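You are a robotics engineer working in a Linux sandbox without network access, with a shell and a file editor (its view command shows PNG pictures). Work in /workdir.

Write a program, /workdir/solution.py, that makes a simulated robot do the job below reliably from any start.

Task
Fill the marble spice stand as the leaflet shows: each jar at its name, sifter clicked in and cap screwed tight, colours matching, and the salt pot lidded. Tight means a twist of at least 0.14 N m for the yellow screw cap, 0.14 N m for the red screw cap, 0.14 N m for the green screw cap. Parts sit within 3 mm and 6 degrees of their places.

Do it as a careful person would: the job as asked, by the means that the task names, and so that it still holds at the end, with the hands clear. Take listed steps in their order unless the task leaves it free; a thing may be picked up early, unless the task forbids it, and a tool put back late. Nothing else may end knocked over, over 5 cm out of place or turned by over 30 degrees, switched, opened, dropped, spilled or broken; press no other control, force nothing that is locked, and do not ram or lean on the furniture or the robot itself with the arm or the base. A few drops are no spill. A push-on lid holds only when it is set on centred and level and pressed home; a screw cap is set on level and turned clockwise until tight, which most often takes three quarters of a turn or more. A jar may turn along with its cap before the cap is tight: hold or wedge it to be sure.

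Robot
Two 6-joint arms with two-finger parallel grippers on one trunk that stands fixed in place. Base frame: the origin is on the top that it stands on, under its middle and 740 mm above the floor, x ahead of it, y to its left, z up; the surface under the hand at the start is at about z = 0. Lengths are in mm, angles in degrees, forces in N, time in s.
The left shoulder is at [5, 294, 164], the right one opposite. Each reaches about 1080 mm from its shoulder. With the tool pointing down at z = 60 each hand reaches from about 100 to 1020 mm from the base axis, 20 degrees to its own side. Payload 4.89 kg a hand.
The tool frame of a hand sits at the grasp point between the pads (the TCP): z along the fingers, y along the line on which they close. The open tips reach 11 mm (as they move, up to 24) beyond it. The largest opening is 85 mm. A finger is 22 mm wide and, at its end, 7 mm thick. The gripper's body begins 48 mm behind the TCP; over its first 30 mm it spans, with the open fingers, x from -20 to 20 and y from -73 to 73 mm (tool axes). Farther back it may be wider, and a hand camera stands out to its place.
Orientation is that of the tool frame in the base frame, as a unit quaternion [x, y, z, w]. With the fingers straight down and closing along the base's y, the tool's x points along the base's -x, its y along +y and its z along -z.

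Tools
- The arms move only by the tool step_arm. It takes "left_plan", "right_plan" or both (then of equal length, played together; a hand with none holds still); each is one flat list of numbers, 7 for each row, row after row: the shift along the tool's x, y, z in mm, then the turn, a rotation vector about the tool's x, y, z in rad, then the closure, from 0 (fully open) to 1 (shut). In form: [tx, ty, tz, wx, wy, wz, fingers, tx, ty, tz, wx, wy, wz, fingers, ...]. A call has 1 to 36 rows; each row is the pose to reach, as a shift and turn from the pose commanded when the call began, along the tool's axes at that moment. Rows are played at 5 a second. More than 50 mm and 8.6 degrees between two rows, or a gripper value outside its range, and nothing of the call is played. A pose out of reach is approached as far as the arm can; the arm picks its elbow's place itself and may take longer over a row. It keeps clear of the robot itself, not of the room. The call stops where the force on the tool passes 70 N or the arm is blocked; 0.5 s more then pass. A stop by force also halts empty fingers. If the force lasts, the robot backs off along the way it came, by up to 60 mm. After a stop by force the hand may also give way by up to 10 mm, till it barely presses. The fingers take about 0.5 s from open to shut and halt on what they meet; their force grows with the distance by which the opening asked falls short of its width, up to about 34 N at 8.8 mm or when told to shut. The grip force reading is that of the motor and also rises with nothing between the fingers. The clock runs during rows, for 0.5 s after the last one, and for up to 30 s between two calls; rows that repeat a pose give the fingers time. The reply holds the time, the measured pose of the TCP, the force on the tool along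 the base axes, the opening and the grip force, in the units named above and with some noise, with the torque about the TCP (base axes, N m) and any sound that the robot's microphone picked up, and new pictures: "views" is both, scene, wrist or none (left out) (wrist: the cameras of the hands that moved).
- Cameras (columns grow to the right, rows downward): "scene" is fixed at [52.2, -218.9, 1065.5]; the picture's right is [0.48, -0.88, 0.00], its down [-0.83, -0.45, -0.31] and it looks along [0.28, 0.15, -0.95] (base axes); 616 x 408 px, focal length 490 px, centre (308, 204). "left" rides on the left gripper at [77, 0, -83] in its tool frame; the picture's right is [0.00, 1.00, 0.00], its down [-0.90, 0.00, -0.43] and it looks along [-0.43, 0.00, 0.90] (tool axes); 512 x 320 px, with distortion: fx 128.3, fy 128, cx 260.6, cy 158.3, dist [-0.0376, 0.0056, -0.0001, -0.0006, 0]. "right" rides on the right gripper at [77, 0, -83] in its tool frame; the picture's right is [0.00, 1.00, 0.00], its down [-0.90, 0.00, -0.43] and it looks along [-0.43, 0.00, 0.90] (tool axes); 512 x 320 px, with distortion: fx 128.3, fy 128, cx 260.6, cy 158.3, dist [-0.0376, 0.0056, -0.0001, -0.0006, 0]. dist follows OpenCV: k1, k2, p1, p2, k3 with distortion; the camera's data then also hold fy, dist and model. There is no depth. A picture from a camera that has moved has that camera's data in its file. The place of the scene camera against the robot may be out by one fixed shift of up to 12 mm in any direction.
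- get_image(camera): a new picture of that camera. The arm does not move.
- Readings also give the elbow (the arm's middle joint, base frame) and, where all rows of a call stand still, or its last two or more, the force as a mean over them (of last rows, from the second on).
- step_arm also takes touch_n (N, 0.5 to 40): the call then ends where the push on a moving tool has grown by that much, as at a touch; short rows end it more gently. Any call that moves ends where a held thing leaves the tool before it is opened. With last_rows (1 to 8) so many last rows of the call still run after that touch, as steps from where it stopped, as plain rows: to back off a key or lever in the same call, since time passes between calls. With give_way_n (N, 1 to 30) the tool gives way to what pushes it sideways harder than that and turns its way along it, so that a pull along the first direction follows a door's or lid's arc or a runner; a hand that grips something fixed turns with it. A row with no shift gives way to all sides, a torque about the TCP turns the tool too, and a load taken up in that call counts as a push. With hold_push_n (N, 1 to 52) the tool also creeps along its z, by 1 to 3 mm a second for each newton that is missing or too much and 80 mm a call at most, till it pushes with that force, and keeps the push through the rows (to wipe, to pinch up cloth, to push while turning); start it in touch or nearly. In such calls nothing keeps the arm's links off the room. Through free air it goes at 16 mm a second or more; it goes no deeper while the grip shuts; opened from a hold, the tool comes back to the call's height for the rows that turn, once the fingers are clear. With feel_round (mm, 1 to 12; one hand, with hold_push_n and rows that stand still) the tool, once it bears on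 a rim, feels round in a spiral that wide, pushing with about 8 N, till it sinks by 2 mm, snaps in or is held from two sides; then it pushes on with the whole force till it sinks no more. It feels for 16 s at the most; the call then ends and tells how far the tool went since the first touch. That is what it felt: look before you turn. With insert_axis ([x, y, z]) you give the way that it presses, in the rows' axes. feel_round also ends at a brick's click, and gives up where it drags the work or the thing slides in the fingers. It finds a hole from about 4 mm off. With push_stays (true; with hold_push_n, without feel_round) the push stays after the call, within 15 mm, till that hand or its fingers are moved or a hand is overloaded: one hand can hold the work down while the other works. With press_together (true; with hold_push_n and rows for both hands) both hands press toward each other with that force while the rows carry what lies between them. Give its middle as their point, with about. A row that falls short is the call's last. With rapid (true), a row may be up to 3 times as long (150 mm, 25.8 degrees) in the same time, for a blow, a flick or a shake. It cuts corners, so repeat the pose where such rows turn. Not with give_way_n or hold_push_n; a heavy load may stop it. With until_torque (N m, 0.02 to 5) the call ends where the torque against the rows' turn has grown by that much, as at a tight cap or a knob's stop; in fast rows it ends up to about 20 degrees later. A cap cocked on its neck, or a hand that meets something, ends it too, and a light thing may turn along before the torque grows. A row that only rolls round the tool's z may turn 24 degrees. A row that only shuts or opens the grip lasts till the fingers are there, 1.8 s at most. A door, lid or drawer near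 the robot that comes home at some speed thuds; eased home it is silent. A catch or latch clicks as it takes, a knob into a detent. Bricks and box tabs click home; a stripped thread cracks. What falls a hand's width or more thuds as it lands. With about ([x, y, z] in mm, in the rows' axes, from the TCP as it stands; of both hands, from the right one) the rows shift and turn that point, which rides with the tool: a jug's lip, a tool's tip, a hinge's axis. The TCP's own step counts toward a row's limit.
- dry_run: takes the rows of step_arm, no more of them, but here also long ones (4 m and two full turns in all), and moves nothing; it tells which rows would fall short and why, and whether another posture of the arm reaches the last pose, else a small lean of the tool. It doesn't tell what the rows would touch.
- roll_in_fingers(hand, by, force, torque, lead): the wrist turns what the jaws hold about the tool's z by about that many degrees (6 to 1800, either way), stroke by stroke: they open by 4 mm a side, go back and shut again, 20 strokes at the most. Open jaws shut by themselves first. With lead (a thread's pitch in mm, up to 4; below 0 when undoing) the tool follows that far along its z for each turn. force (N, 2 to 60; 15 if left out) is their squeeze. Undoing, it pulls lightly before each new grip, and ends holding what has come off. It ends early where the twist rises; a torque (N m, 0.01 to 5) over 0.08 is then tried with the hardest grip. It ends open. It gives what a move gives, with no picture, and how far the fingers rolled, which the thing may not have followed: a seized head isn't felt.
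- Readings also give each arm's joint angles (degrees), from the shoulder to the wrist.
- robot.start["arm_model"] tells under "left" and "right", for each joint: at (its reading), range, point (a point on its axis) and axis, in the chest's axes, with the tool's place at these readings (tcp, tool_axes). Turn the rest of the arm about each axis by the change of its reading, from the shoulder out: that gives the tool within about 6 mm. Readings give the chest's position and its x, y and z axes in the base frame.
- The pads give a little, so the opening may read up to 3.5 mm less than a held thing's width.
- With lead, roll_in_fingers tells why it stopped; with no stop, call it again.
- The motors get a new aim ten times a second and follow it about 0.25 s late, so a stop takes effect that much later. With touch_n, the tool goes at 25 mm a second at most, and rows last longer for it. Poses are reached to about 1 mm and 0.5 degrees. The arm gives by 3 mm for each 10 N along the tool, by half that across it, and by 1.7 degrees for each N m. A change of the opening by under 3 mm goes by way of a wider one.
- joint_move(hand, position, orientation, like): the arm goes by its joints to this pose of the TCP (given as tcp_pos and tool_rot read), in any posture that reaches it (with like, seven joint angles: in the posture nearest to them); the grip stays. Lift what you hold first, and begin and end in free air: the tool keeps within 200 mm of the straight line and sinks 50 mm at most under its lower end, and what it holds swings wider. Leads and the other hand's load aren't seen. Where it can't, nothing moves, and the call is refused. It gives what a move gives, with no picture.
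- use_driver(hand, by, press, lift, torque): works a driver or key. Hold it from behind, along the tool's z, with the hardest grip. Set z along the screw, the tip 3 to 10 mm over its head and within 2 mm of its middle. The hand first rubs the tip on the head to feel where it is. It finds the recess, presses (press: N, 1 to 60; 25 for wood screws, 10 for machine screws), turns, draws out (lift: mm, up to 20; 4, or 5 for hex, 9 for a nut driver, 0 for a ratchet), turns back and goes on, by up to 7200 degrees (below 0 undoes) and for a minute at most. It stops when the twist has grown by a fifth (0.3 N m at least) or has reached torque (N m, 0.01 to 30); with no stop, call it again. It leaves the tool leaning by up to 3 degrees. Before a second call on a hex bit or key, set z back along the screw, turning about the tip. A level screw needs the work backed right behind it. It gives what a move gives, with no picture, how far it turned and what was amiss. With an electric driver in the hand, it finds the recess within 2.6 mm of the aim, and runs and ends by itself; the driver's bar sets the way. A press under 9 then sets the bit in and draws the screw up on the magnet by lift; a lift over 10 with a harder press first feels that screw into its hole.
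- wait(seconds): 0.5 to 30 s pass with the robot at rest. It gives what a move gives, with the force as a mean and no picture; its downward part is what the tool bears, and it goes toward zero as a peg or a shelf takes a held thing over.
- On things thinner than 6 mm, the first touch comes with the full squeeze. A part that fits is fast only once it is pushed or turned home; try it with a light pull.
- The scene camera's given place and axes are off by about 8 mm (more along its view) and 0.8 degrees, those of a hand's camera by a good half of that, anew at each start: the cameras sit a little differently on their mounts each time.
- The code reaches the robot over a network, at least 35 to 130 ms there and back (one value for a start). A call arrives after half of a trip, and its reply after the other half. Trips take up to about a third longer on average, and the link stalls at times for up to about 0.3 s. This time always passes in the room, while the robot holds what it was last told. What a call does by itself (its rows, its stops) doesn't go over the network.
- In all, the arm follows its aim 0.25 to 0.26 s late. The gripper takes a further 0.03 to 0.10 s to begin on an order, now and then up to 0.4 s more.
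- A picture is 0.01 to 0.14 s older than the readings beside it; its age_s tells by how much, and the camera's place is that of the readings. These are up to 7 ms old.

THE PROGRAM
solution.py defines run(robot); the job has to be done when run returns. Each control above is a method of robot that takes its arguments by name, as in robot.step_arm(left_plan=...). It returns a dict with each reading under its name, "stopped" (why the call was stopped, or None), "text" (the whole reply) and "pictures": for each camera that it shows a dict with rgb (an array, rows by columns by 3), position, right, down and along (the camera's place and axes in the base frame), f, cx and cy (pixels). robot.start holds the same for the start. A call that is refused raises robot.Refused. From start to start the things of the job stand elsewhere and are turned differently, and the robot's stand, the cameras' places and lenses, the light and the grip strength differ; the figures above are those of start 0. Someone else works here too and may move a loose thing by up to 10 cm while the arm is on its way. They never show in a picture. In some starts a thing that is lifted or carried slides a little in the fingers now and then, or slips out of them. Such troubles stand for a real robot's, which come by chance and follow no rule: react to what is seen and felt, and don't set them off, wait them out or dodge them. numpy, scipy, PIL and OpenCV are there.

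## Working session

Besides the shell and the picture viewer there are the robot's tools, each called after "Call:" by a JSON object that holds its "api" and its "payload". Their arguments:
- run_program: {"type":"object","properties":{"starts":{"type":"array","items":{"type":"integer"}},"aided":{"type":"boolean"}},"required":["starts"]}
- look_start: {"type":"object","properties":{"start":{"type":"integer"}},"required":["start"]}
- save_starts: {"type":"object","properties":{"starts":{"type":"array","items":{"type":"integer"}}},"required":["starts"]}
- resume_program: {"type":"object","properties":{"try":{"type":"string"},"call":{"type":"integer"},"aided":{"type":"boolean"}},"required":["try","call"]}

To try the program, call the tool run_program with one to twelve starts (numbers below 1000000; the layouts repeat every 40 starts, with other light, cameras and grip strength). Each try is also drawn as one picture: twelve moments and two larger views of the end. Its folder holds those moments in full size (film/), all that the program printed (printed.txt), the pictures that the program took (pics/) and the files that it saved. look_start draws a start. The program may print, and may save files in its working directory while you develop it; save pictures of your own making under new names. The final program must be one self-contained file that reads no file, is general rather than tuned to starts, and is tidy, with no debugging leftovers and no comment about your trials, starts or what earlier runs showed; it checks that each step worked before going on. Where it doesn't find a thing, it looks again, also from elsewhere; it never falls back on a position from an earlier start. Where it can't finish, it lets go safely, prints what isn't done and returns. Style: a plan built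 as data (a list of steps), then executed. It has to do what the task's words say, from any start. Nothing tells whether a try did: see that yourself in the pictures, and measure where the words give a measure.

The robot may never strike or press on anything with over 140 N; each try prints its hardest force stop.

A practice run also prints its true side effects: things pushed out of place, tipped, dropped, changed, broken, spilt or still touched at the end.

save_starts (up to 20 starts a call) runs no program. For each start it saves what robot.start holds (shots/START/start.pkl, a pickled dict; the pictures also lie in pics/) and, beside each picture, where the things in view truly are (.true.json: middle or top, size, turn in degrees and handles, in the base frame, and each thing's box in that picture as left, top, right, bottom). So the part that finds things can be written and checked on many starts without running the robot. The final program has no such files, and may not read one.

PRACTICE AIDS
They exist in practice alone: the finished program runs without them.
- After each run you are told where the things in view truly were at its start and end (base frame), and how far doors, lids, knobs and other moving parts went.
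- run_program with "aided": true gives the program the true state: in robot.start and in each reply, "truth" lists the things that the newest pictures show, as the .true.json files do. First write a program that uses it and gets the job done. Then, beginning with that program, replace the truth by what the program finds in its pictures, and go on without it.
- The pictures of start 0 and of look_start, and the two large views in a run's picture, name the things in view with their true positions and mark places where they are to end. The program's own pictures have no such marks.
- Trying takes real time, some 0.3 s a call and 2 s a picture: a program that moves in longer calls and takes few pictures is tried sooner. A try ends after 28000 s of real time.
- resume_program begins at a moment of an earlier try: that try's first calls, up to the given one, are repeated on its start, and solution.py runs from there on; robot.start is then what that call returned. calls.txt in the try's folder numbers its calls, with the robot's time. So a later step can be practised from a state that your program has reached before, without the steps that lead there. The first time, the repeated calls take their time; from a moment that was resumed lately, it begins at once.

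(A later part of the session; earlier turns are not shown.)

```bash
cd /workdir && cat src/50_search.py src/55_edges.py
```

```text
# ----------------------------------------------------------------------- rough poses from colours

# A patch is a set of surface points with their normals and the gain for each paint seen on them.
# A sketch is a list of patches, and the corners of a body with the gains for paints just around it.
Patch = namedtuple('Patch', 'points normals gains')
Sketch = namedtuple('Sketch', 'patches corners around')
# A clue is a spot or ring of paint at one of some heights; anchor is its place on the part's axis
# and tilts holds pairs of a tilt that goes with it and the step by which to try headings.
Clue = namedtuple('Clue', 'paint heights radius anchor tilts')


def patch(faces, **gains):
    """A patch from pairs of points and their normals."""
    faces = [np.broadcast_arrays(np.reshape(points, (-1, 3)), normals) for points, normals in faces]
    return Patch(*map(np.vstack, zip(*faces)), gains)


def jar_sketch(part):
    def faces(heights):
        return [(grid([22], (-11, 0, 11), z) @ turn(Z, angle).T, turn(Z, angle) @ X)
                for z in heights for angle in (0, 90, 180, 270)]

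    white, coloured = {'pale': 0.3, part.paint: -0.2}, {part.paint: 0.3, 'pale': -0.15}
    neck = [(ring(8) * 18 + Z * 80, ring(8)), (ring(10) * 17 + Z * 88, Z)]
    ends = [(ring(4) * 14, -Z), (ring(4, 0.5) * 26 + Z * 62, Z)]
    return Sketch([patch(neck, **white), patch(faces((40, 51)), **white),
                   patch(faces((59,)), **coloured),
                   patch(faces((12, 29, 67)) + ends, **coloured)],
                  part.corners()[::2], {part.paint: -0.3, 'pale': -0.15})


def part_sketch(part):
    if part.kind is JAR:
        return jar_sketch(part)
    piece = max(part.kind.pieces, key=lambda p: p.radius)
    rim = ring(12) * (piece.radius - 2.5)
    ends = rim if part.kind is POT else np.vstack([rim, ring(6) * piece.radius * 0.65])
    faces = [(ends + Z * piece.top, Z), (ends + Z * piece.bottom, -Z)]
    faces += [(ring(10) * p.radius + Z * z, ring(10))
              for p in part.kind.pieces for z in np.arange(p.bottom + 5, p.top - 3, 11)]
    return Sketch([patch(faces, **{part.paint: 1})], part.corners(), {part.paint: -1})


def stand_sketch():
    frame = [(grid(np.linspace(-145, 145, 9), [32], STAND_TOP), Z),
             (grid(np.linspace(-148, 148, 5), (-30, -10, 12), STAND_TOP), Z)]
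    strips = [patch([(grid((x - 14, x, x + 14), [STRIP_Y], STAND_TOP), Z)], **{colour: 0.1})
              for colour, x in POCKETS.items()]
    pockets = patch([(grid(list(POCKETS.values()), (-8, 8), STAND_TOP), Z)], white=-0.2)
    corners = np.array(list(itertools.product((-160, 160), (-45, 45), (0, STAND_TOP))), float)
    return Sketch([patch(frame, white=0.8), pockets] + strips, corners, {'white': -0.5})


def leaflet_sketch():
    lean, half = turn(Y, LEAFLET_LEAN), LEAFLET_WIDTH / 2
    across = np.linspace(-1, 1, 11) * (half - 12)

    def face(ys, heights):
        return [(grid([0], ys, z) @ lean.T, lean @ -X) for z in heights]

    return Sketch([patch(face(across, [9]), white=0.5),
                   patch(face((half - 8, 8 - half), (20, 50, 80)), white=0.5),
                   patch([(grid([-12], across, 0), Z)], white=-0.5),
                   patch(face((half + 14, -half - 14), (10, 30, 50)), white=-0.5)], None, {})


def slab_sketch(half, height, paint):
    outline = ring(40) / np.abs(ring(40)).max(axis=1, keepdims=True)
    return Sketch([patch([(outline * (half - side * inset) + Z * height, Z) for inset in (4, 12)],
                         **{paint: side}) for side in (1, -1)], None, {})


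def likeness(views, sketch, poses):
    """How well each of the poses makes the sketch agree with the views; 1 is a full match."""
    axes, origins = poses[:, :3, :3].transpose(0, 2, 1), poses[:, None, :3, 3]
    sums = np.zeros((2, len(sketch.patches) + 1, len(poses)))

    def add(index, view, pixels, weights, gains):
        weights = weights * pick_up(view.unblocked, pixels)
        values = sum(gain * pick_up(view.layer(paint), pixels) for paint, gain in gains.items())
        sums[:, index] += (weights * values).mean(axis=1), weights.mean(axis=1)

    for view in views:
        nearness = (300 / np.linalg.norm(view.eye - origins, axis=2)) ** 2
        for index, (points, normals, gains) in enumerate(sketch.patches):
            points = points @ axes + origins
            facing = (unit(view.eye - points) * (normals @ axes)).sum(axis=2)
            add(index, view, view.pixels(points), ramp(facing, 0.1, 0.6) * nearness, gains)
        if sketch.around:
            corners, out = view.pixels(sketch.corners @ axes + origins), ring(14)[:, :2]
            outline = np.take_along_axis(corners, (corners @ out.T).argmax(axis=1)[..., None], 1)
            outline = outline + 2.0 * out
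            between = [outline + share * (np.roll(outline, 1, axis=1) - outline)
                       for share in (0, 1 / 3, 2 / 3)]
            add(-1, view, np.hstack(between), nearness, sketch.around)
    return (sums[0] / (sums[1] + 0.02)).sum(axis=0)


def evolve(views, sketch, poses, spread, pivot=np.zeros(3), rounds=7):
    """Breed the best of the poses by ever smaller random changes; gives the pose and its score."""
    random = np.random.default_rng(0)
    poses = np.array(poses)
    scores = likeness(views, sketch, poses)
    for size in np.geomspace(1, 0.2, rounds):
        best = np.argsort(-scores)[:10]
        changes = random.normal(size=(120, 6)) * spread * size
        steps = np.tile(np.eye(4), (len(changes), 1, 1))
        steps[:, :3, :3] = Rotation.from_rotvec(np.radians(changes[:, 3:])).as_matrix()
        steps[:, :3, 3] = changes[:, :3] + pivot - steps[:, :3, :3] @ pivot
        young = np.repeat(poses[best], len(changes) // len(best), axis=0) @ steps
        poses = np.concatenate([poses[best], young])
        scores = np.r_[scores[best], likeness(views, sketch, young)]
    return poses[scores.argmax()], scores.max()


def mosaic(views, points, image_of):
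    """The mean over the views of an image's values at a grid of points."""
    total, weight = 0, 0.05
    for view in views:
        pixels = view.pixels(points)
        share = pick_up(view.unblocked, pixels) * (300 / np.linalg.norm(points - view.eye, axis=2)) ** 2
        total, weight = total + share * pick_up(image_of(view), pixels), weight + share
    return total / weight


def clues(part):
    """What gives the part away when it stands or leans, and when it lies."""
    standing, lying = ((0, 360), (20, 45)), ((90, 15), (68, 30))
    if part.kind is JAR:
        return [Clue('pale', (88, 96), 17, 88, standing), Clue(part.paint, (35,), 0, 20, lying)]
    if part.kind is POT:
        return [Clue('blue', (55, 63), 20, 55, standing), Clue('blue', (30,), 0, 27, lying)]
    height = part.kind.grips[0].height
    return [Clue(part.paint, (height + 6,), 0, height, standing)]


def spots(views, clue, obstacles, near, count=6):
    """Places outside the obstacles where a spot or ring of the clue's paint stands out."""
    step = 4
    radii = np.hypot(*np.mgrid[-10:11, -10:11]) * step
    inner = np.exp(-((radii - clue.radius) / (4 if clue.radius else 14)) ** 2)
    outer = np.exp(-((radii - clue.radius) / (12 if clue.radius else 34)) ** 2)
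    found = []
    for z in clue.heights:
        points = grid(range(-60, 680, step), range(-660, 700, step), z)
        contrast = cv2.filter2D(mosaic(views, points, lambda view: view.layer(clue.paint)), -1,
                                inner / inner.sum() - outer / outer.sum())
        peaks = (contrast == cv2.dilate(contrast, np.ones((9, 9)))) & (contrast > 0.05)
        found += zip(contrast[peaks], points[peaks])
    chosen = []
    for _, point in sorted(found, key=lambda spot: -spot[0]):
        if (len(chosen) < count and obstacles.gaps(np.r_[point, 6][None])[0] > 0
                and (near is None or np.linalg.norm((point - near)[:2]) < 150)
                and all(np.linalg.norm((point - other)[:2]) > 25 for other in chosen)):
            chosen.append(point)
    return chosen


def resting_poses(part, clue, spot):
    """Poses in which the part might rest so that its clue shows at spot."""
    poses = []
    for tilt, step in clue.tilts:
        for yaw in range(0, 90, 15) if part.kind is JAR and tilt == 0 else range(0, 360, step):
            axes = turn(Z, yaw) @ turn(Y, tilt)
            pose = make_pose(spot - axes[:, 2] * clue.anchor, axes)
            pose = shifted(pose, Z * (BOARD_TOP / 2 - part.lowest(pose)))
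            poses += [shifted(pose, shift) for shift in [0 * X, *ring(5) * (4 if clue.radius else 8)]]
    return poses


def best_views(views, point, obstacles, count):
    """The nearest of the views that show the surroundings of point."""
    around = point + np.vstack([ring(6) * 25, [Z * 25]])
    views = [view for view in views if view.sees(around, obstacles).mean() > 0.7]
    return sorted(views, key=lambda view: np.linalg.norm(view.eye - point))[:count]


def search_stand(views):
    random = np.random.default_rng(0)
    sketch = stand_sketch()
    poses = np.array([make_pose((x, y, 0), turn(Z, yaw)) for x, y, yaw in
                      random.uniform((130, -280, 0), (480, 300, 180), (3000, 3))])
    found = []
    for pose in poses[np.argsort(-likeness(views, sketch, poses))[:4]]:
        for yaw in (0, 180):
            starts = [pose @ make_pose(X * x, turn(Z, yaw)) for x in range(-90, 91, 15)]
            found.append(evolve(views, sketch, starts, (14, 10, 0, 0, 0, 6)))
    return max(found, key=lambda match: match[1])


def search_level(views, sketch, xs, ys, yaws=(0,)):
    """The best pose for a thing that stands about square to the robot."""
    poses = [make_pose(point, turn(Z, yaw))
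             for point in grid(xs, ys, 0).reshape(-1, 3) for yaw in yaws]
    return evolve(views, sketch, poses, (8, 8, 0, 0, 0, 4), rounds=9)


def search_left_wall(views):
    """Where the pale wall begins at the counter's left end."""
    ys = np.arange(540, 900, 5)
    white = np.median(mosaic(views, grid(range(150, 550, 20), ys, 0), lambda v: v.hsv[2]), axis=0)
    return ys[gaussian_filter1d(np.log(white + 0.1), 2, order=1).argmax()]


# ------------------------------------------------------------------------- exact poses from edges

# An edge is a set of points with the direction that leads out of the shape; the cue weighs red,
# green and blue so that their sum drops on the way out.
Edges = namedtuple('Edges', 'points outward along cues')
Sighting = namedtuple('Sighting', 'view points pixels normals share')

CUES = {'yellow': (0.5, 0.5, -1), 'red': (1, -0.5, -0.5), 'green': (-0.5, 1, -0.5),
        'blue': (-0.7, -0.3, 1), 'brown': (1, 0, -1), 'white': (0.1, 0.2, 0.7),
        'light': (0.35, 0.35, 0.2)}
FAINTEST_EDGE = 3.0


def edges_of(points, outward, along, cue):
    return Edges(*np.broadcast_arrays(points, outward, along, np.array(CUES[cue], float)))


def joined(edges):
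    return Edges(*map(np.vstack, zip(*edges)))


def rectangle_edges(middle, a, b, counts, cue):
    """The sides of the rectangle middle +- a +- b, without their ends."""
    return joined([edges_of(middle + side * out + np.linspace(-1, 1, count + 2)[1:-1, None] * along,
                            side * unit(out), unit(along), cue)
                   for along, out, count in ((a, b, counts[0]), (b, a, counts[1]))
                   for side in (1, -1)])


def stand_edges(eye):
    top = Z * STAND_TOP
    return joined([rectangle_edges(top, X * STAND_HALF[0], Y * STAND_HALF[1], (36, 12), 'white')]
                  + [rectangle_edges(top + (x, STRIP_Y, 0), X * STRIP_HALF[0], Y * STRIP_HALF[1],
                                     (7, 2), colour) for colour, x in POCKETS.items()])


def stand_ends(eye):
    """Those edges of the stand that tell its place lengthwise."""
    edges = stand_edges(eye)
    return Edges(*(field[np.abs(edges.outward[:, 0]) > 0.5] for field in edges))


def drum_edges(eye, piece, cue):
    """The outline of a cylinder as seen from eye, and the rim of its top where that is lit."""
    out = ring(36)
    along, near = np.cross(Z, out), out @ eye > piece.radius
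    edges = []
    for z, up in ((piece.top, 1), (piece.bottom, -1)):
        rim = out * piece.radius + Z * z
        if (eye[2] - z) * up < 0:
            edges.append(edges_of(rim[near], Z * up, along[near], cue))
        else:
            edges.append(edges_of(rim[~near], out[~near], along[~near], cue))
            if up > 0:
                edges.append(edges_of(rim[near], out[near], along[near], 'light'))
    spread = np.degrees(np.arccos(min(piece.radius / np.hypot(*eye[:2]), 1)))
    heights = np.arange(piece.bottom + 3, piece.top - 2, 4.0)[:, None]
    for angle in (spread, -spread) if spread > 25 else ():
        side = turn(Z, heading(eye) + angle) @ X
        edges.append(edges_of(side * piece.radius + Z * heights, side, Z, cue))
    return joined(edges)


def jar_edges(eye):
    """The white neck and the white fields of the labels."""
    body, neck = JAR.pieces
    edges = [drum_edges(eye, neck, 'white')]
    if eye[2] > neck.top + 20:
        out = ring(24)
        edges.append(edges_of(out * NECK_BORE + Z * neck.top, -out, np.cross(Z, out), 'white'))
    for out in ring(4):
        middle = out * body.radius + Z * LABEL_HEIGHT
        if unit(eye - middle) @ out > 0.2:
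            edges.append(rectangle_edges(middle, np.cross(Z, out) * LABEL_HALF[0],
                                         Z * LABEL_HALF[1], (12, 4), 'white'))
    edges = joined(edges)
    core = Solids([box((-20, -20, 0), (20, 20, body.top - 5)), rod(Z * 70, Z * 85, NECK_BORE - 1)])
    return Edges(*(field[~core.hide(eye, edges.points)] for field in edges))


def pot_edges(eye):
    """The rim of the pot; its glossy wall counts only where it is seen from the side."""
    wall, out = POT.pieces[0], ring(30)
    if unit(eye - Z * wall.top)[2] < 0.6:
        return drum_edges(eye, wall, 'blue')
    along, far = np.cross(Z, out), out @ eye < wall.radius
    rim, bore = out * wall.radius + Z * wall.top, out * POT_BORE + Z * wall.top
    return joined([edges_of(rim, out, along, 'white'), edges_of(rim[far], out[far], along[far], 'blue'),
                   edges_of(bore[far], -out[far], along[far], 'white'),
                   edges_of(bore[~far], -out[~far], along[~far], 'blue')])


def part_edges(part, eye):
    if part.kind in (JAR, POT):
        return jar_edges(eye) if part.kind is JAR else pot_edges(eye)
    edges = []
    for piece in part.kind.pieces:
        outline = drum_edges(eye, piece, part.colour)
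        others = [rod(Z * p.bottom, Z * p.top, p.radius) for p in part.kind.pieces if p != piece]
        if others:
            beside = outline.points + 1.5 * outline.outward
            lost = Solids(others).hide(eye, eye + 2 * (beside - eye))
            if piece.radius == max(p.radius for p in part.kind.pieces):
                lost &= outline.points[:, 2] != piece.top
                lost |= Solids(others).hide(eye, outline.points)
            outline = Edges(*(field[~lost] for field in outline))
        edges.append(outline)
    return joined(edges)


def sight(view, shape, pose, reach, obstacles):
    """Look for the edges of shape up to reach pixels beside where pose puts them."""
    edges = shape(apply(inverse(pose), view.eye))
    seen = view.sees(apply(pose, edges.points), obstacles)
    points, outward, along, cues = (field[seen] for field in edges)
    if len(points) < 8:
        return None
    pixels, beside, ahead = (view.pixels(apply(pose, points + step)) for step in (0, outward, along))
    normals = unit(ahead - pixels) @ [[0, 1], [-1, 0]]
    normals *= np.sign(((beside - pixels) * normals).sum(axis=1, keepdims=True))
    offsets = np.arange(-reach - 2, reach + 2.01, 0.25)
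    probes = (pixels[:, None] + offsets[:, None] * normals[:, None]).astype(np.float32)
    colours = cv2.remap(view.rgb, probes, None, cv2.INTER_CUBIC, borderMode=cv2.BORDER_REPLICATE)
    drop = -4 * gaussian_filter1d((colours * cues[:, None]).sum(axis=2), 2, axis=1, order=1)
    inner = drop[:, 8:-8]
    peaks = (inner >= drop[:, 7:-9]) & (inner > drop[:, 9:-7]) & (inner > FAINTEST_EDGE)
    best = (peaks * inner * (1 - 0.6 * (offsets[8:-8] / reach) ** 2)).argmax(axis=1) + 8
    found = peaks.any(axis=1)
    before, at, after = (drop[found, best[found] + i] for i in (-1, 0, 1))
    offset = offsets[best[found]] + 0.125 * (before - after) / (before - 2 * at + after)
    return Sighting(view, points[found], pixels[found] + offset[:, None] * normals[found],
                    normals[found], 1 / len(points))


def misfit(sighting, pose, mount=None):
    pixels = sighting.view.pixels(apply(pose, sighting.points), mount)
    return ((pixels - sighting.pixels) * sighting.normals).sum(axis=1)


def support(views, shape, pose, obstacles):
    """For each view, the share of the visible edges that lie right where pose puts them."""
    sightings = [sight(view, shape, pose, 2.5, obstacles) for view in views]
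    return [(np.abs(misfit(s, pose)) < 0.8).sum() * s.share for s in sightings if s]


def robust_step(residuals, prior, scale):
    """The parameters that make residuals small, heeding outliers little and prior lightly."""
    values = np.zeros(len(prior))
    start = residuals(values)
    slope = np.array([(residuals(step) - start) / 0.01 for step in 0.01 * np.eye(len(prior))]).T
    for _ in range(8):
        weighted = slope.T / (1 + ((start + slope @ values) / scale) ** 2)
        values = -np.linalg.solve(weighted @ slope + np.diag(prior), weighted @ start)
    return values


def fit_edges(views, shape, pose, free, obstacles=None, reaches=(4, 3, 2, 2, 1.5, 1.5)):
    """Move pose till the edges match; free lists the ways it may move, along its own axes."""
    ways = np.eye(6)[list(free)]
    for reach in reaches:
        sightings = [s for s in (sight(v, shape, pose, reach, obstacles) for v in views) if s]
        if sum(len(s.points) for s in sightings) < 8:
            break
        pivot = make_pose(Z * np.vstack([s.points for s in sightings])[:, 2].mean())

        def moved(values):
            return pose @ pivot @ small_pose(values @ ways) @ inverse(pivot)

        pose = moved(robust_step(lambda v: np.concatenate([misfit(s, moved(v)) for s in sightings]),
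                                 ways @ [1, 1, 1, 3, 3, 3] * reach ** 3 / 200, reach / 4))
    return pose


def calibrate(hand, views, stand, obstacles):
    """Find how the hand's camera sits on its mount, from views of the stand; gives the stand."""
    ways = np.eye(6)[[0, 1, 5]]
    for reach in (9, 7, 5, 4, 3, 2, 1.5, 1.5):
        sightings = [s for s in (sight(v, stand_edges, stand, reach, obstacles) for v in views) if s]
        step = robust_step(lambda v: np.concatenate(
            [misfit(s, stand @ small_pose(v[6:] @ ways), hand.mount + v[:6]) for s in sightings]),
            np.r_[np.full(3, 0.05), np.full(3, 2.0), np.full(3, 0.01)], reach / 5)
        hand.mount += step[:6]
        stand = stand @ small_pose(step[6:] @ ways)
    return stand
```

```bash
cd /workdir && cat src/60_find.py src/70_grasp.py
```

```text
# --------------------------------------------------------------------------------- finding things

Match = namedtuple('Match', 'score part pose flat')
# A vantage puts the camera at a bearing and radius from the thing to be seen, with the hand at a
# height and yaw.  Bearing and yaw count from the direction in which the arm reaches out.
Vantage = namedtuple('Vantage', 'bearing radius height yaw')

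CLOSE_BY = [Vantage(90, 100, CRUISE, 0), Vantage(-90, 100, CRUISE, 0), Vantage(180, 80, CRUISE, 0)]
ALL_ROUND = [Vantage(120, 90, CRUISE, -60), Vantage(180, 120, 200, 0), Vantage(240, 90, CRUISE, 60)]
FROM_AFAR = [Vantage(120, 140, 220, -45), Vantage(180, 100, 240, 0), Vantage(240, 140, 220, 45)]
# Place, yaw and pitch of the left tool for a survey of the counter; the right one mirrors them.
SURVEY = [((390, 170, 250), 0, 0), ((420, 290, 260), 0, 22), ((390, 400, 250), 0, 0),
          ((300, 300, 260), -60, -20), ((330, 130, 230), -10, -35)]
OUTSKIRTS = [((470, 480, 230), 20, 10), ((400, 560, 230), 60, 0), ((440, 60, 230), -20, 20),
             ((200, 150, 230), -80, 0), ((120, 170, 250), -110, 0)]
GOOD_MATCH, GOOD_SUPPORT, FAINT_LIKENESS = 0.36, 0.55, 0.33


def best_of(matches):
    return max(matches, key=lambda match: match.score, default=None)


def measure(views, room, part, guess):
    """The part's exact pose near guess: flat on counter or board if that fits, else as it is."""
    obstacles, shape = room.obstacles([part]), partial(part_edges, part)
    top = Z * part.kind.pieces[-1 if part.kind is not LID else 1].top

    def fit(pose, flat, reaches):
        pose = fit_edges(views, shape, pose, (0, 1, 5) if flat else range(6), obstacles, reaches)
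        return Match(np.mean(support(views, shape, pose, obstacles) or [0]), part, pose, flat)

    best = fit(guess, False, (4, 3, 2, 2, 1.5, 1.5))
    if tilt_of(best.pose) < 60 and best.pose[2, 3] < BOARD_TOP + 30:
        place, axes = apply(best.pose, top) * [1, 1, 0], level(best.pose)[:3, :3]
        flat = best_of(fit(make_pose(place + Z * z, axes), True, (4, 3, 2, 1.5))
                       for z in (0, BOARD_TOP))
        best = best_of([best, fit(flat.pose, False, (2, 2, 1.5, 1.5))])
        on_edge = -1 < room.beside_boards(place[None])[0] < part.kind.pieces[0].radius - 3
        if flat.score > best.score - (0.0 if on_edge else 0.12) or tilt_of(best.pose) < 4:
            best = flat
    rivals = [p for p in room.parts.values() if p.kind is part.kind]
    alike = {p: likeness(views, part_sketch(p), best.pose[None])[0] for p in rivals}
    return best._replace(score=best.score * alike[part] * (alike[part] == max(alike.values())))


def candidates(views, room, part, near=None):
    """Matches for the part wherever one of its clues shows."""
    obstacles, sketch, matches = room.obstacles([part]), part_sketch(part), []
    for clue in clues(part):
        for spot in spots(views, clue, obstacles, near):
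            shown = best_views(views, spot, obstacles, 5)
            if len(shown) >= 2:
                pose, score = evolve(shown, sketch, resting_poses(part, clue, spot),
                                     (4, 4, 4, 8, 8, 8), Z * clue.anchor)
                if score > 0.3:
                    matches.append(measure(shown, room, part, pose))
    return matches


def adopt(match):
    match.part.pose, match.part.flat = match.pose, match.flat


def place_parts(views, room, parts):
    """Give each of the parts its best match whose place is not taken by a better one."""
    for part in parts:
        part.pose = None
    matches = [match for part in parts for match in candidates(views, room, part)]
    for match in sorted(matches, key=lambda match: -match.score):
        middle = apply(match.pose, Z * match.part.height / 2)
        if (match.part.pose is None and match.score > GOOD_MATCH / 2
                and room.obstacles().gaps(np.r_[middle, 8][None])[0] > 0):
            adopt(match)


def hands_by_nearness(rig, point):
    return sorted(rig.hands, key=lambda hand: hand.distance_to(point))


def look_at(hands, point, vantage, without=()):
    """A view of point from as near to the vantage as one of the hands can get, or None."""
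    def cost(option):
        rank, swerve, farther, yaw, pitch = option
        return 3 * rank + abs(swerve) / 35 + farther / 50 + abs(yaw) / 60 + abs(pitch) / 25

    room = hands[0].room
    obstacles = room.obstacles([hand.load for hand in hands])
    in_between = room.obstacles([*without, *(hand.load for hand in hands)])
    around = point + ring(6) * 25
    options = itertools.product(range(len(hands)), (0, 35, -35, 70, -70), (0, 50, 110),
                                (0, 40, -40, 80, -80, 120, -120, 180), (0, 20, -20, 45))
    for rank, swerve, farther, yaw, pitch in sorted(options, key=cost):
        hand = hands[rank]
        ahead = hand.bearing_of(point)
        eye = point + turn(Z, ahead + vantage.bearing + swerve) @ X * (vantage.radius + farther)
        axes = pointing_down(ahead + vantage.yaw + yaw, pitch)
        pose = hand.raised(make_pose((eye - axes @ CAMERA) * [1, 1, 0], axes), vantage.height)
        posture = hand.posture_at(pose)
        if (hand.clear([posture], obstacles, 8)
                and Outlook(hand, pose, posture).sees(around, in_between).mean() > 0.8
                and hand.reach(pose)):
            return View(hand)
    return None


def look_over(hands, point, vantages, without=()):
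    views = (look_at(hands, point, vantage, without) for vantage in vantages)
    return [view for view in views if view]


def survey(rig, stations):
    views = []
    for hand in rig.hands:
        side = -MIRROR[hand.side][1]
        for place, yaw, pitch in stations:
            pose = make_pose(np.array(place) * [1, side, 1], pointing_down(yaw * side, pitch))
            if hand.reach(pose):
                views.append(View(hand))
    return views


def place_furniture(views, room):
    room.leaflet, _ = search_level(views, leaflet_sketch(), range(420, 600, 12),
                                   range(-220, 260, 15))
    room.dish, _ = search_level(views, slab_sketch(DISH_HALF, 15, 'blue'), range(500, 700, 12),
                                range(300, 760, 12))
    room.left_wall = search_left_wall(views)
    for side, half in BOARD_HALVES.items():
        ys = -MIRROR[side][1] * np.arange(120, 520, 20)
        room.boards[side], _ = search_level(views, slab_sketch(half, BOARD_TOP, 'light'),
                                            range(200, 460, 20), ys, range(-24, 25, 12))


def get_bearings(rig):
    """Survey the counter, calibrate both cameras on the stand and find the parts."""
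    room = rig.room
    for hand in rig.hands:
        hand.slide(shifted(hand.pose, Z * max(340 - hand.pose[2, 3], 0)))
        hand.slide(shifted(hand.pose, X * min(400 - hand.pose[0, 3], 0)))
    for _ in range(4):
        views = survey(rig, SURVEY)
        place_furniture(views, room)
        room.stand, _ = search_stand(views)
        obstacles = room.obstacles(['stand'])
        for hand in rig.hands:
            views += look_over([hand], apply(room.stand, Z * STAND_TOP), ALL_ROUND, ['stand'])
            own = [view for view in views if view.side == hand.side]
            room.stand = calibrate(hand, own, room.stand, obstacles)
        if np.percentile(support(views, stand_edges, room.stand, obstacles) or [0], 15) > GOOD_SUPPORT:
            place_furniture(views, room)
            place_parts(views, room, room.parts.values())
            return
        for hand in rig.hands:
            hand.mount[:] = 0
    raise Trouble('the stand is not to be found')


def review(views, room, parts):
    """Follow the stand and those of the parts that the views show to have been moved."""
    if likeness(views, stand_sketch(), room.stand[None]) < FAINT_LIKENESS:
        locate_stand(views, room)
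    for part in parts:
        shown = best_views(views, part.middle, room.obstacles([part]), 3)
        if len(shown) >= 2 and likeness(shown, part_sketch(part), part.pose[None]) < FAINT_LIKENESS:
            match = best_of(candidates(views, room, part, part.middle))
            if match and match.score > GOOD_MATCH / 2:
                adopt(match)


def inspect(rig, part):
    """Look the part over from close by; tells whether it is now known well enough to be gripped."""
    before = part.middle
    views = look_over(hands_by_nearness(rig, before), before, CLOSE_BY, [part])
    if len(views) < 2:
        return False
    review(views, rig.room, [p for p in rig.room.loose_parts() if p is not part])
    match = best_of([measure(views, rig.room, part, part.pose),
                     *candidates(views, rig.room, part, before)])
    if match.score < GOOD_MATCH:
        return False
    adopt(match)
    agreed = support(views, partial(part_edges, part), part.pose, rig.room.obstacles([part]))
    return np.linalg.norm(part.middle - before) < 30 and min(agreed) > 0.4


def search_around(rig, part):
    if part.pose is not None:
        views = look_over(hands_by_nearness(rig, part.middle), part.middle, FROM_AFAR, [part])
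        match = best_of(candidates(views, rig.room, part))
        if match and match.score > GOOD_MATCH / 2:
            adopt(match)


def search_everywhere(rig, part):
    views = survey(rig, SURVEY + OUTSKIRTS)
    place_furniture(views, rig.room)
    if not track_stand(views, rig.room, rig.room.stand):
        locate_stand(views, rig.room)
    place_parts(views, rig.room, [p for p in rig.room.parts.values() if not p.fitted])


def find(rig, part):
    """Make sure of the part's pose, searching ever wider if it is not where it was."""
    for search in (None, search_around, search_everywhere):
        if search:
            search(rig, part)
        if part.pose is not None and any(inspect(rig, part) for _ in range(2)):
            return
    raise Trouble(f'the {part.name} is not to be found')


def track_stand(views, room, guess):
    """Refine the stand's pose; tells whether the views show it about where it is guessed."""
    before = room.stand
    room.place_stand(guess)
    obstacles = room.obstacles(['stand'])
    pose = fit_edges(views, stand_edges, guess, (0, 1, 5), obstacles, (4, 3, 2, 1.5, 1.5))
    seen = all(np.mean(support(views, shape, pose, obstacles) or [0]) > GOOD_SUPPORT
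               for shape in (stand_edges, stand_ends))
    room.place_stand(pose if seen else before)
    return seen


def locate_stand(views, room):
    """Search the views for the stand; tells whether they show it."""
    pose = fit_edges(views, stand_edges, search_stand(views)[0], (0, 1, 5), None, (8, 6, 4))
    return track_stand(views, room, pose)


def find_stand(hand):
    room = hand.room
    for _ in range(3):
        views = look_over([hand], apply(room.stand, Z * STAND_TOP), FROM_AFAR, ['stand'])
        if locate_stand(views, room):
            return
    raise Trouble('the stand is not to be found')


def track_part(view, room, part, pose, without=()):
    """The pose shifted over the counter till it fits the view, and the support for it there."""
    obstacles, shape = room.obstacles([part, *without]), partial(part_edges, part)
    upright = tilt_of(pose) < 1
    pose = fit_edges([view], shape, pose, (0, 1, 5) if upright else (0, 1, 2), obstacles,
                     (4, 3, 2, 1.5))
    return pose, np.mean(support([view], shape, pose, obstacles) or [0])


# --------------------------------------------------------------------- picking up and setting down

# A grasp is a hand, a grip, the opening to come with, the tool's pose and the part's pose in it.
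Grasp = namedtuple('Grasp', 'hand grip opening pose hold')

OWN_GROUND = 265.0      # this near to its base an arm is in the way of the other one
LEANS = [0] + [side * lean for lean in (15, 30, 40, 50, 60, 70) for side in (1, -1)]
CROSSWISE = [side * lean for lean in (75, 90, 105, 120, 135) for side in (1, -1)]


def holding(grip, lean):
    """The pose in the tool of a part gripped with the fingers leaning so far from its axis.

    In a shallow grip, leaning fingers bear near their lower corner.  None if too little bears.
    """
    angle, aside = np.radians(abs(lean)), 4.0 * np.sign(lean) * (grip.depth < 10)
    drop = grip.depth + 2.6 - (11 - abs(aside)) * np.sin(angle)
    depth = min(grip.depth, drop / max(abs(np.cos(angle)), 0.01))
    axes = pointing_down(0, lean)
    place = Z * grip.height - axes @ (aside, 0, tip_reach(grip.width) - depth)
    return inverse(make_pose(place, axes)) if depth > 1.8 else None


def standoff(part, hold):
    """How far the fingers must go back to be well clear of a part held thus."""
    return tip_reach(0) - apply(hold, part.corners())[:, 2].min() + 12


def spun(pose, yaw):
    return pose @ make_pose(axes=turn(Z, yaw))


def yaw_of(pose):
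    return heading(np.cross(pose[:3, 1], Z))


def awkwardness(hand, pose, obstacles):
    """A cost for bending the wrist and for coming near to things; infinite if out of reach."""
    posture = hand.posture_at(pose)
    if not hand.clear([posture], obstacles, 2):
        return np.inf
    yaw = wrapped(yaw_of(pose) - hand.bearing_of(pose[:3, 3]))
    return (abs(yaw) / 90 + ((180 - tilt_of(pose)) / 45) ** 2
            + max(16 - posture.room_gap(obstacles), 0) / 5 + max(12 - posture.self_gap(), 0) / 5)


def above_ground(room, pose, widths):
    """Whether the corners of the finger tips stay off counter and boards at these openings."""
    corners = apply(pose, [(x, side * (width / 2 + out), tip_reach(width)) for width in widths
                           for x in (-11, 11) for side in (-1, 1) for out in (0, 7.5)])
    return np.all(corners[:, 2] > room.ground(corners, 3) + 0.8)


def way_in(hand, pose, back):
    return [hand.raised(backed(pose, back)), backed(pose, back), pose]


def grasps(hands, part, grips, leans):
    """The possible grasps with these hands, grips and leans, the best first."""
    room, options = hands[0].room, []
    obstacles = room.obstacles([part, *room.under(part)])
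    for (rank, hand), grip, lean, slack in itertools.product(enumerate(hands), grips, leans,
                                                             (24, 12)):
        hold, opening = holding(grip, lean), grip.width + slack
        for yaw in range(0, 360, grip.step) if hold is not None else ():
            pose = spun(part.pose, yaw) @ inverse(hold)
            if abs(pose[2, 1]) < 0.4 and above_ground(room, pose, (grip.width, opening)):
                repeats = sum(np.exp(-rows_needed(pose, old) / 4) for old in part.tried)
                cost = (awkwardness(hand.supposing(opening), pose, obstacles) + 2 * rank
                        + 2 * grips.index(grip) + (lean / 45) ** 2 + 6 * abs(pose[2, 1])
                        + (24 - slack) / 6 + 3 * repeats)
                options += [(cost, Grasp(hand, grip, opening, pose, hold))] * int(cost < np.inf)
    for _, grasp in sorted(options, key=lambda option: option[0]):
        hand = grasp.hand.supposing(grasp.opening)
        laden = hand.supposing(grasp.grip.width, part, grasp.hold)
        way = way_in(hand, grasp.pose, standoff(part, grasp.hold))
        if (hand.can_pass(way, obstacles)
                and laden.can_pass([way[1], laden.raised(way[1])], obstacles, -2)
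                and hand.other.refuges([hand.posture_at(pose) for pose in way] * 3, 15)):
            yield grasp


def seat_pose(hand, part, grip, hold):
    """The best pose for the tool to bring the part, held thus, to its seat; None if none works."""
    room = hand.room
    obstacles = room.obstacles([part, *room.stack(part)])
    laden, bare = hand.supposing(grip.width, part, hold), hand.supposing(grip.width + 12)
    poses = [spun(room.seat(part), yaw) @ inverse(hold) for yaw in range(0, 360, grip.step)]
    costs = np.array([awkwardness(bare, pose, obstacles) for pose in poses])
    if part.kind is CAP:
        costs = np.max([np.roll(costs, steps) for steps in range(-6, 7)], axis=0) + costs / 10
    for cost, pose in sorted(zip(costs, poses), key=lambda option: option[0]):
        if cost < np.inf and bare.can_pass([laden.raised(pose), pose], obstacles):
            return pose
    return None


def free_spots(room, part):
    """Level places with room around them and in easy reach, the nearest to the part first."""
    points = grid(range(220, 541, 20), range(-480, 481, 20), 0).reshape(-1, 3)
    points[:, 2] = room.ground(points)
    gaps = room.obstacles([part]).gaps(np.c_[points + 12 * Z, np.zeros(len(points))])
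    distances = np.linalg.norm((points - part.middle)[:, :2], axis=1)
    from_base = np.hypot(points[:, 0] - SHOULDER[0], np.abs(points[:, 1]) + SHOULDER[1])
    good = ((gaps > 55) & (np.abs(room.beside_boards(points)) > 34) & (from_base > OWN_GROUND + 10)
            & (distances > 40))
    chosen = []
    for point in points[good][np.argsort((distances - 4 * np.minimum(gaps, 100))[good])]:
        if all(np.linalg.norm(point - other) > 50 for other in chosen):
            chosen.append(point)
    return chosen[:12]


def rest_pose(hand, part, grip, hold, tilt=0):
    """A pose for the tool that puts the part, held thus, on a free spot; None if none works.

    With a tilt of 90 the part is laid down, so that it is easy to raise from there.
    """
    room = hand.room
    obstacles, back = room.obstacles([part]), standoff(part, hold)
    laden, bare = hand.supposing(grip.width, part, hold), hand.supposing(grip.width + 16)
    for spot in free_spots(room, part):
        options = []
        for yaw, spin in itertools.product(range(0, 360, 30), (0, 180) if tilt else [0]):
            axes = turn(Z, yaw) @ turn(Y, tilt) @ turn(Z, spin)
            rest = make_pose(spot - axes[:, 2] * part.height / 2, axes)
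            rest = shifted(rest, Z * (spot[2] - part.lowest(rest)))
            cost = awkwardness(bare, rest @ inverse(hold), obstacles)
            if tilt:
                raising = spun(rest, spin) @ inverse(holding(grip, 45))
                cost += min(awkwardness(h.supposing(grip.width + 24), raising, obstacles)
                            for h in hand.rig.hands)
            options.append((cost, rest @ inverse(hold)))
        for cost, pose in sorted(options, key=lambda option: option[0]):
            if (cost < np.inf and above_ground(room, pose, [grip.width])
                    and bare.can_pass(way_in(bare, pose, back), obstacles, 6)
                    and laden.can_pass([laden.raised(pose), pose], obstacles, 6)):
                return pose
    return None


def take(part, grasp):
    """Close the fingers on the part, checking on the way that it is still there."""
    hand, room, back = grasp.hand, grasp.hand.room, standoff(part, grasp.hold)
    part.tried.append(grasp.pose)
    hand.set_fingers(grasp.opening)
    top, before, pose = way_in(hand, grasp.pose, back)
    hand.travel(top, [before, pose])
    hand.lower(before)
    expected = grasp.pose @ grasp.hold
    seen, agreed = track_part(View(hand), room, part, expected)
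    if agreed < 0.4 or np.linalg.norm(difference(expected, seen)[:3]) > 5:
        raise Trouble(f'the {part.name} is not where it was')
    part.pose = seen if part.flat else expected
    pose = part.pose @ inverse(grasp.hold)
    hand.settle(backed(pose, back))
    hand.lower(pose)
    hand.settle(pose)
    hand.set_fingers(0)
    if abs(hand.width - grasp.grip.width) > 3:
        raise Trouble(f'the fingers have not closed on the {part.name} as they should')
    hand.load, hand.grip, hand.hold = part, grasp.grip, inverse(hand.pose) @ part.pose
    hand.hold[1, 3] -= apply(hand.hold, Z * grasp.grip.height)[1]


def check_hold(hand, view):
    """Follow the load if it has slid in the fingers."""
    part, view = hand.load, view.of_load()
    shape, pivot = partial(part_edges, part), make_pose(Z * hand.grip.height)

    def match(pose):
        return Match(np.mean(support([view], shape, pose, None) or [0]), part, pose, False)

    def fit(change):
        start = view.tool @ hand.hold @ pivot @ small_pose(change) @ inverse(pivot)
        return match(fit_edges([view], shape, start, (0, 2, 4), None, (4, 3, 2, 1.5, 1.5)))

    kept, best = match(view.tool @ hand.hold), fit(np.zeros(6))
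    if best.score < 0.7:
        best = best_of([best] + [fit((x, 0, z, 0, tilt, 0)) for x in (-4, 0, 4)
                                 for z in (0, -5, -10) for tilt in (-12, 0, 12)])
    if best.score > kept.score + 0.2:
        hand.hold = inverse(view.tool) @ best.pose


def release(hand, slack=12):
    hand.load.pose, hand.load = hand.pose @ hand.hold, None
    hand.set_fingers(hand.grip.width + slack)


def set_down(hand):
    """Put the load on a free, level spot, upright if it can be done, and let go of it."""
    part = hand.load
    check_hold(hand, View(hand))
    poses = (rest_pose(hand, part, hand.grip, hand.hold, tilt) for tilt in (0, 90))
    pose = next((pose for pose in poses if pose is not None), None)
    if pose is None:
        raise Trouble(f'there is no place to set the {part.name} down')
    hand.travel(hand.raised(pose), [pose])
    if hand.feel(shifted(pose, Z * 14)):
        spot = apply(pose @ hand.hold, Z * part.height / 2) * [1, 1, 0]
        hand.room.touched.append(rod(spot, spot + Z * 30, 30))
        raise Trouble('something stands on the spot that seemed free')
    hand.feel(shifted(pose, Z * -10), 3, shift=2)
    release(hand, 16)
    hand.withdraw(standoff(part, hand.hold))


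def handlings(part):
    """Grips, leans and destination for each way to handle the part, the most direct first."""
    main = part.kind.grips[:1]
    if part.flat:
        yield main, [0], seat_pose
    if tilt_of(part.pose) < 45:
        yield part.kind.grips, LEANS, rest_pose
    else:
        yield main, LEANS, rest_pose
        yield main, CROSSWISE, partial(rest_pose, tilt=90)


def choose_grasp(rig, part):
    """A grasp and whether it serves for the seat; a hand keeps off the other's base if it can."""
    both = hands_by_nearness(rig, part.middle)
    for hands in [both] if both[0].distance_to(part.middle) > OWN_GROUND else [both[:1], both[1:]]:
        for grips, leans, destination in handlings(part):
            useless = set()
            for grasp in grasps(hands, part, grips, leans):
                key = grasp.hand, grasp.hold.tobytes()
                if key not in useless:
                    if destination(grasp.hand, part, grasp.grip, grasp.hold) is not None:
                        return grasp, destination is seat_pose
                    useless.add(key)
    raise Trouble(f'the {part.name} is out of reach')
```

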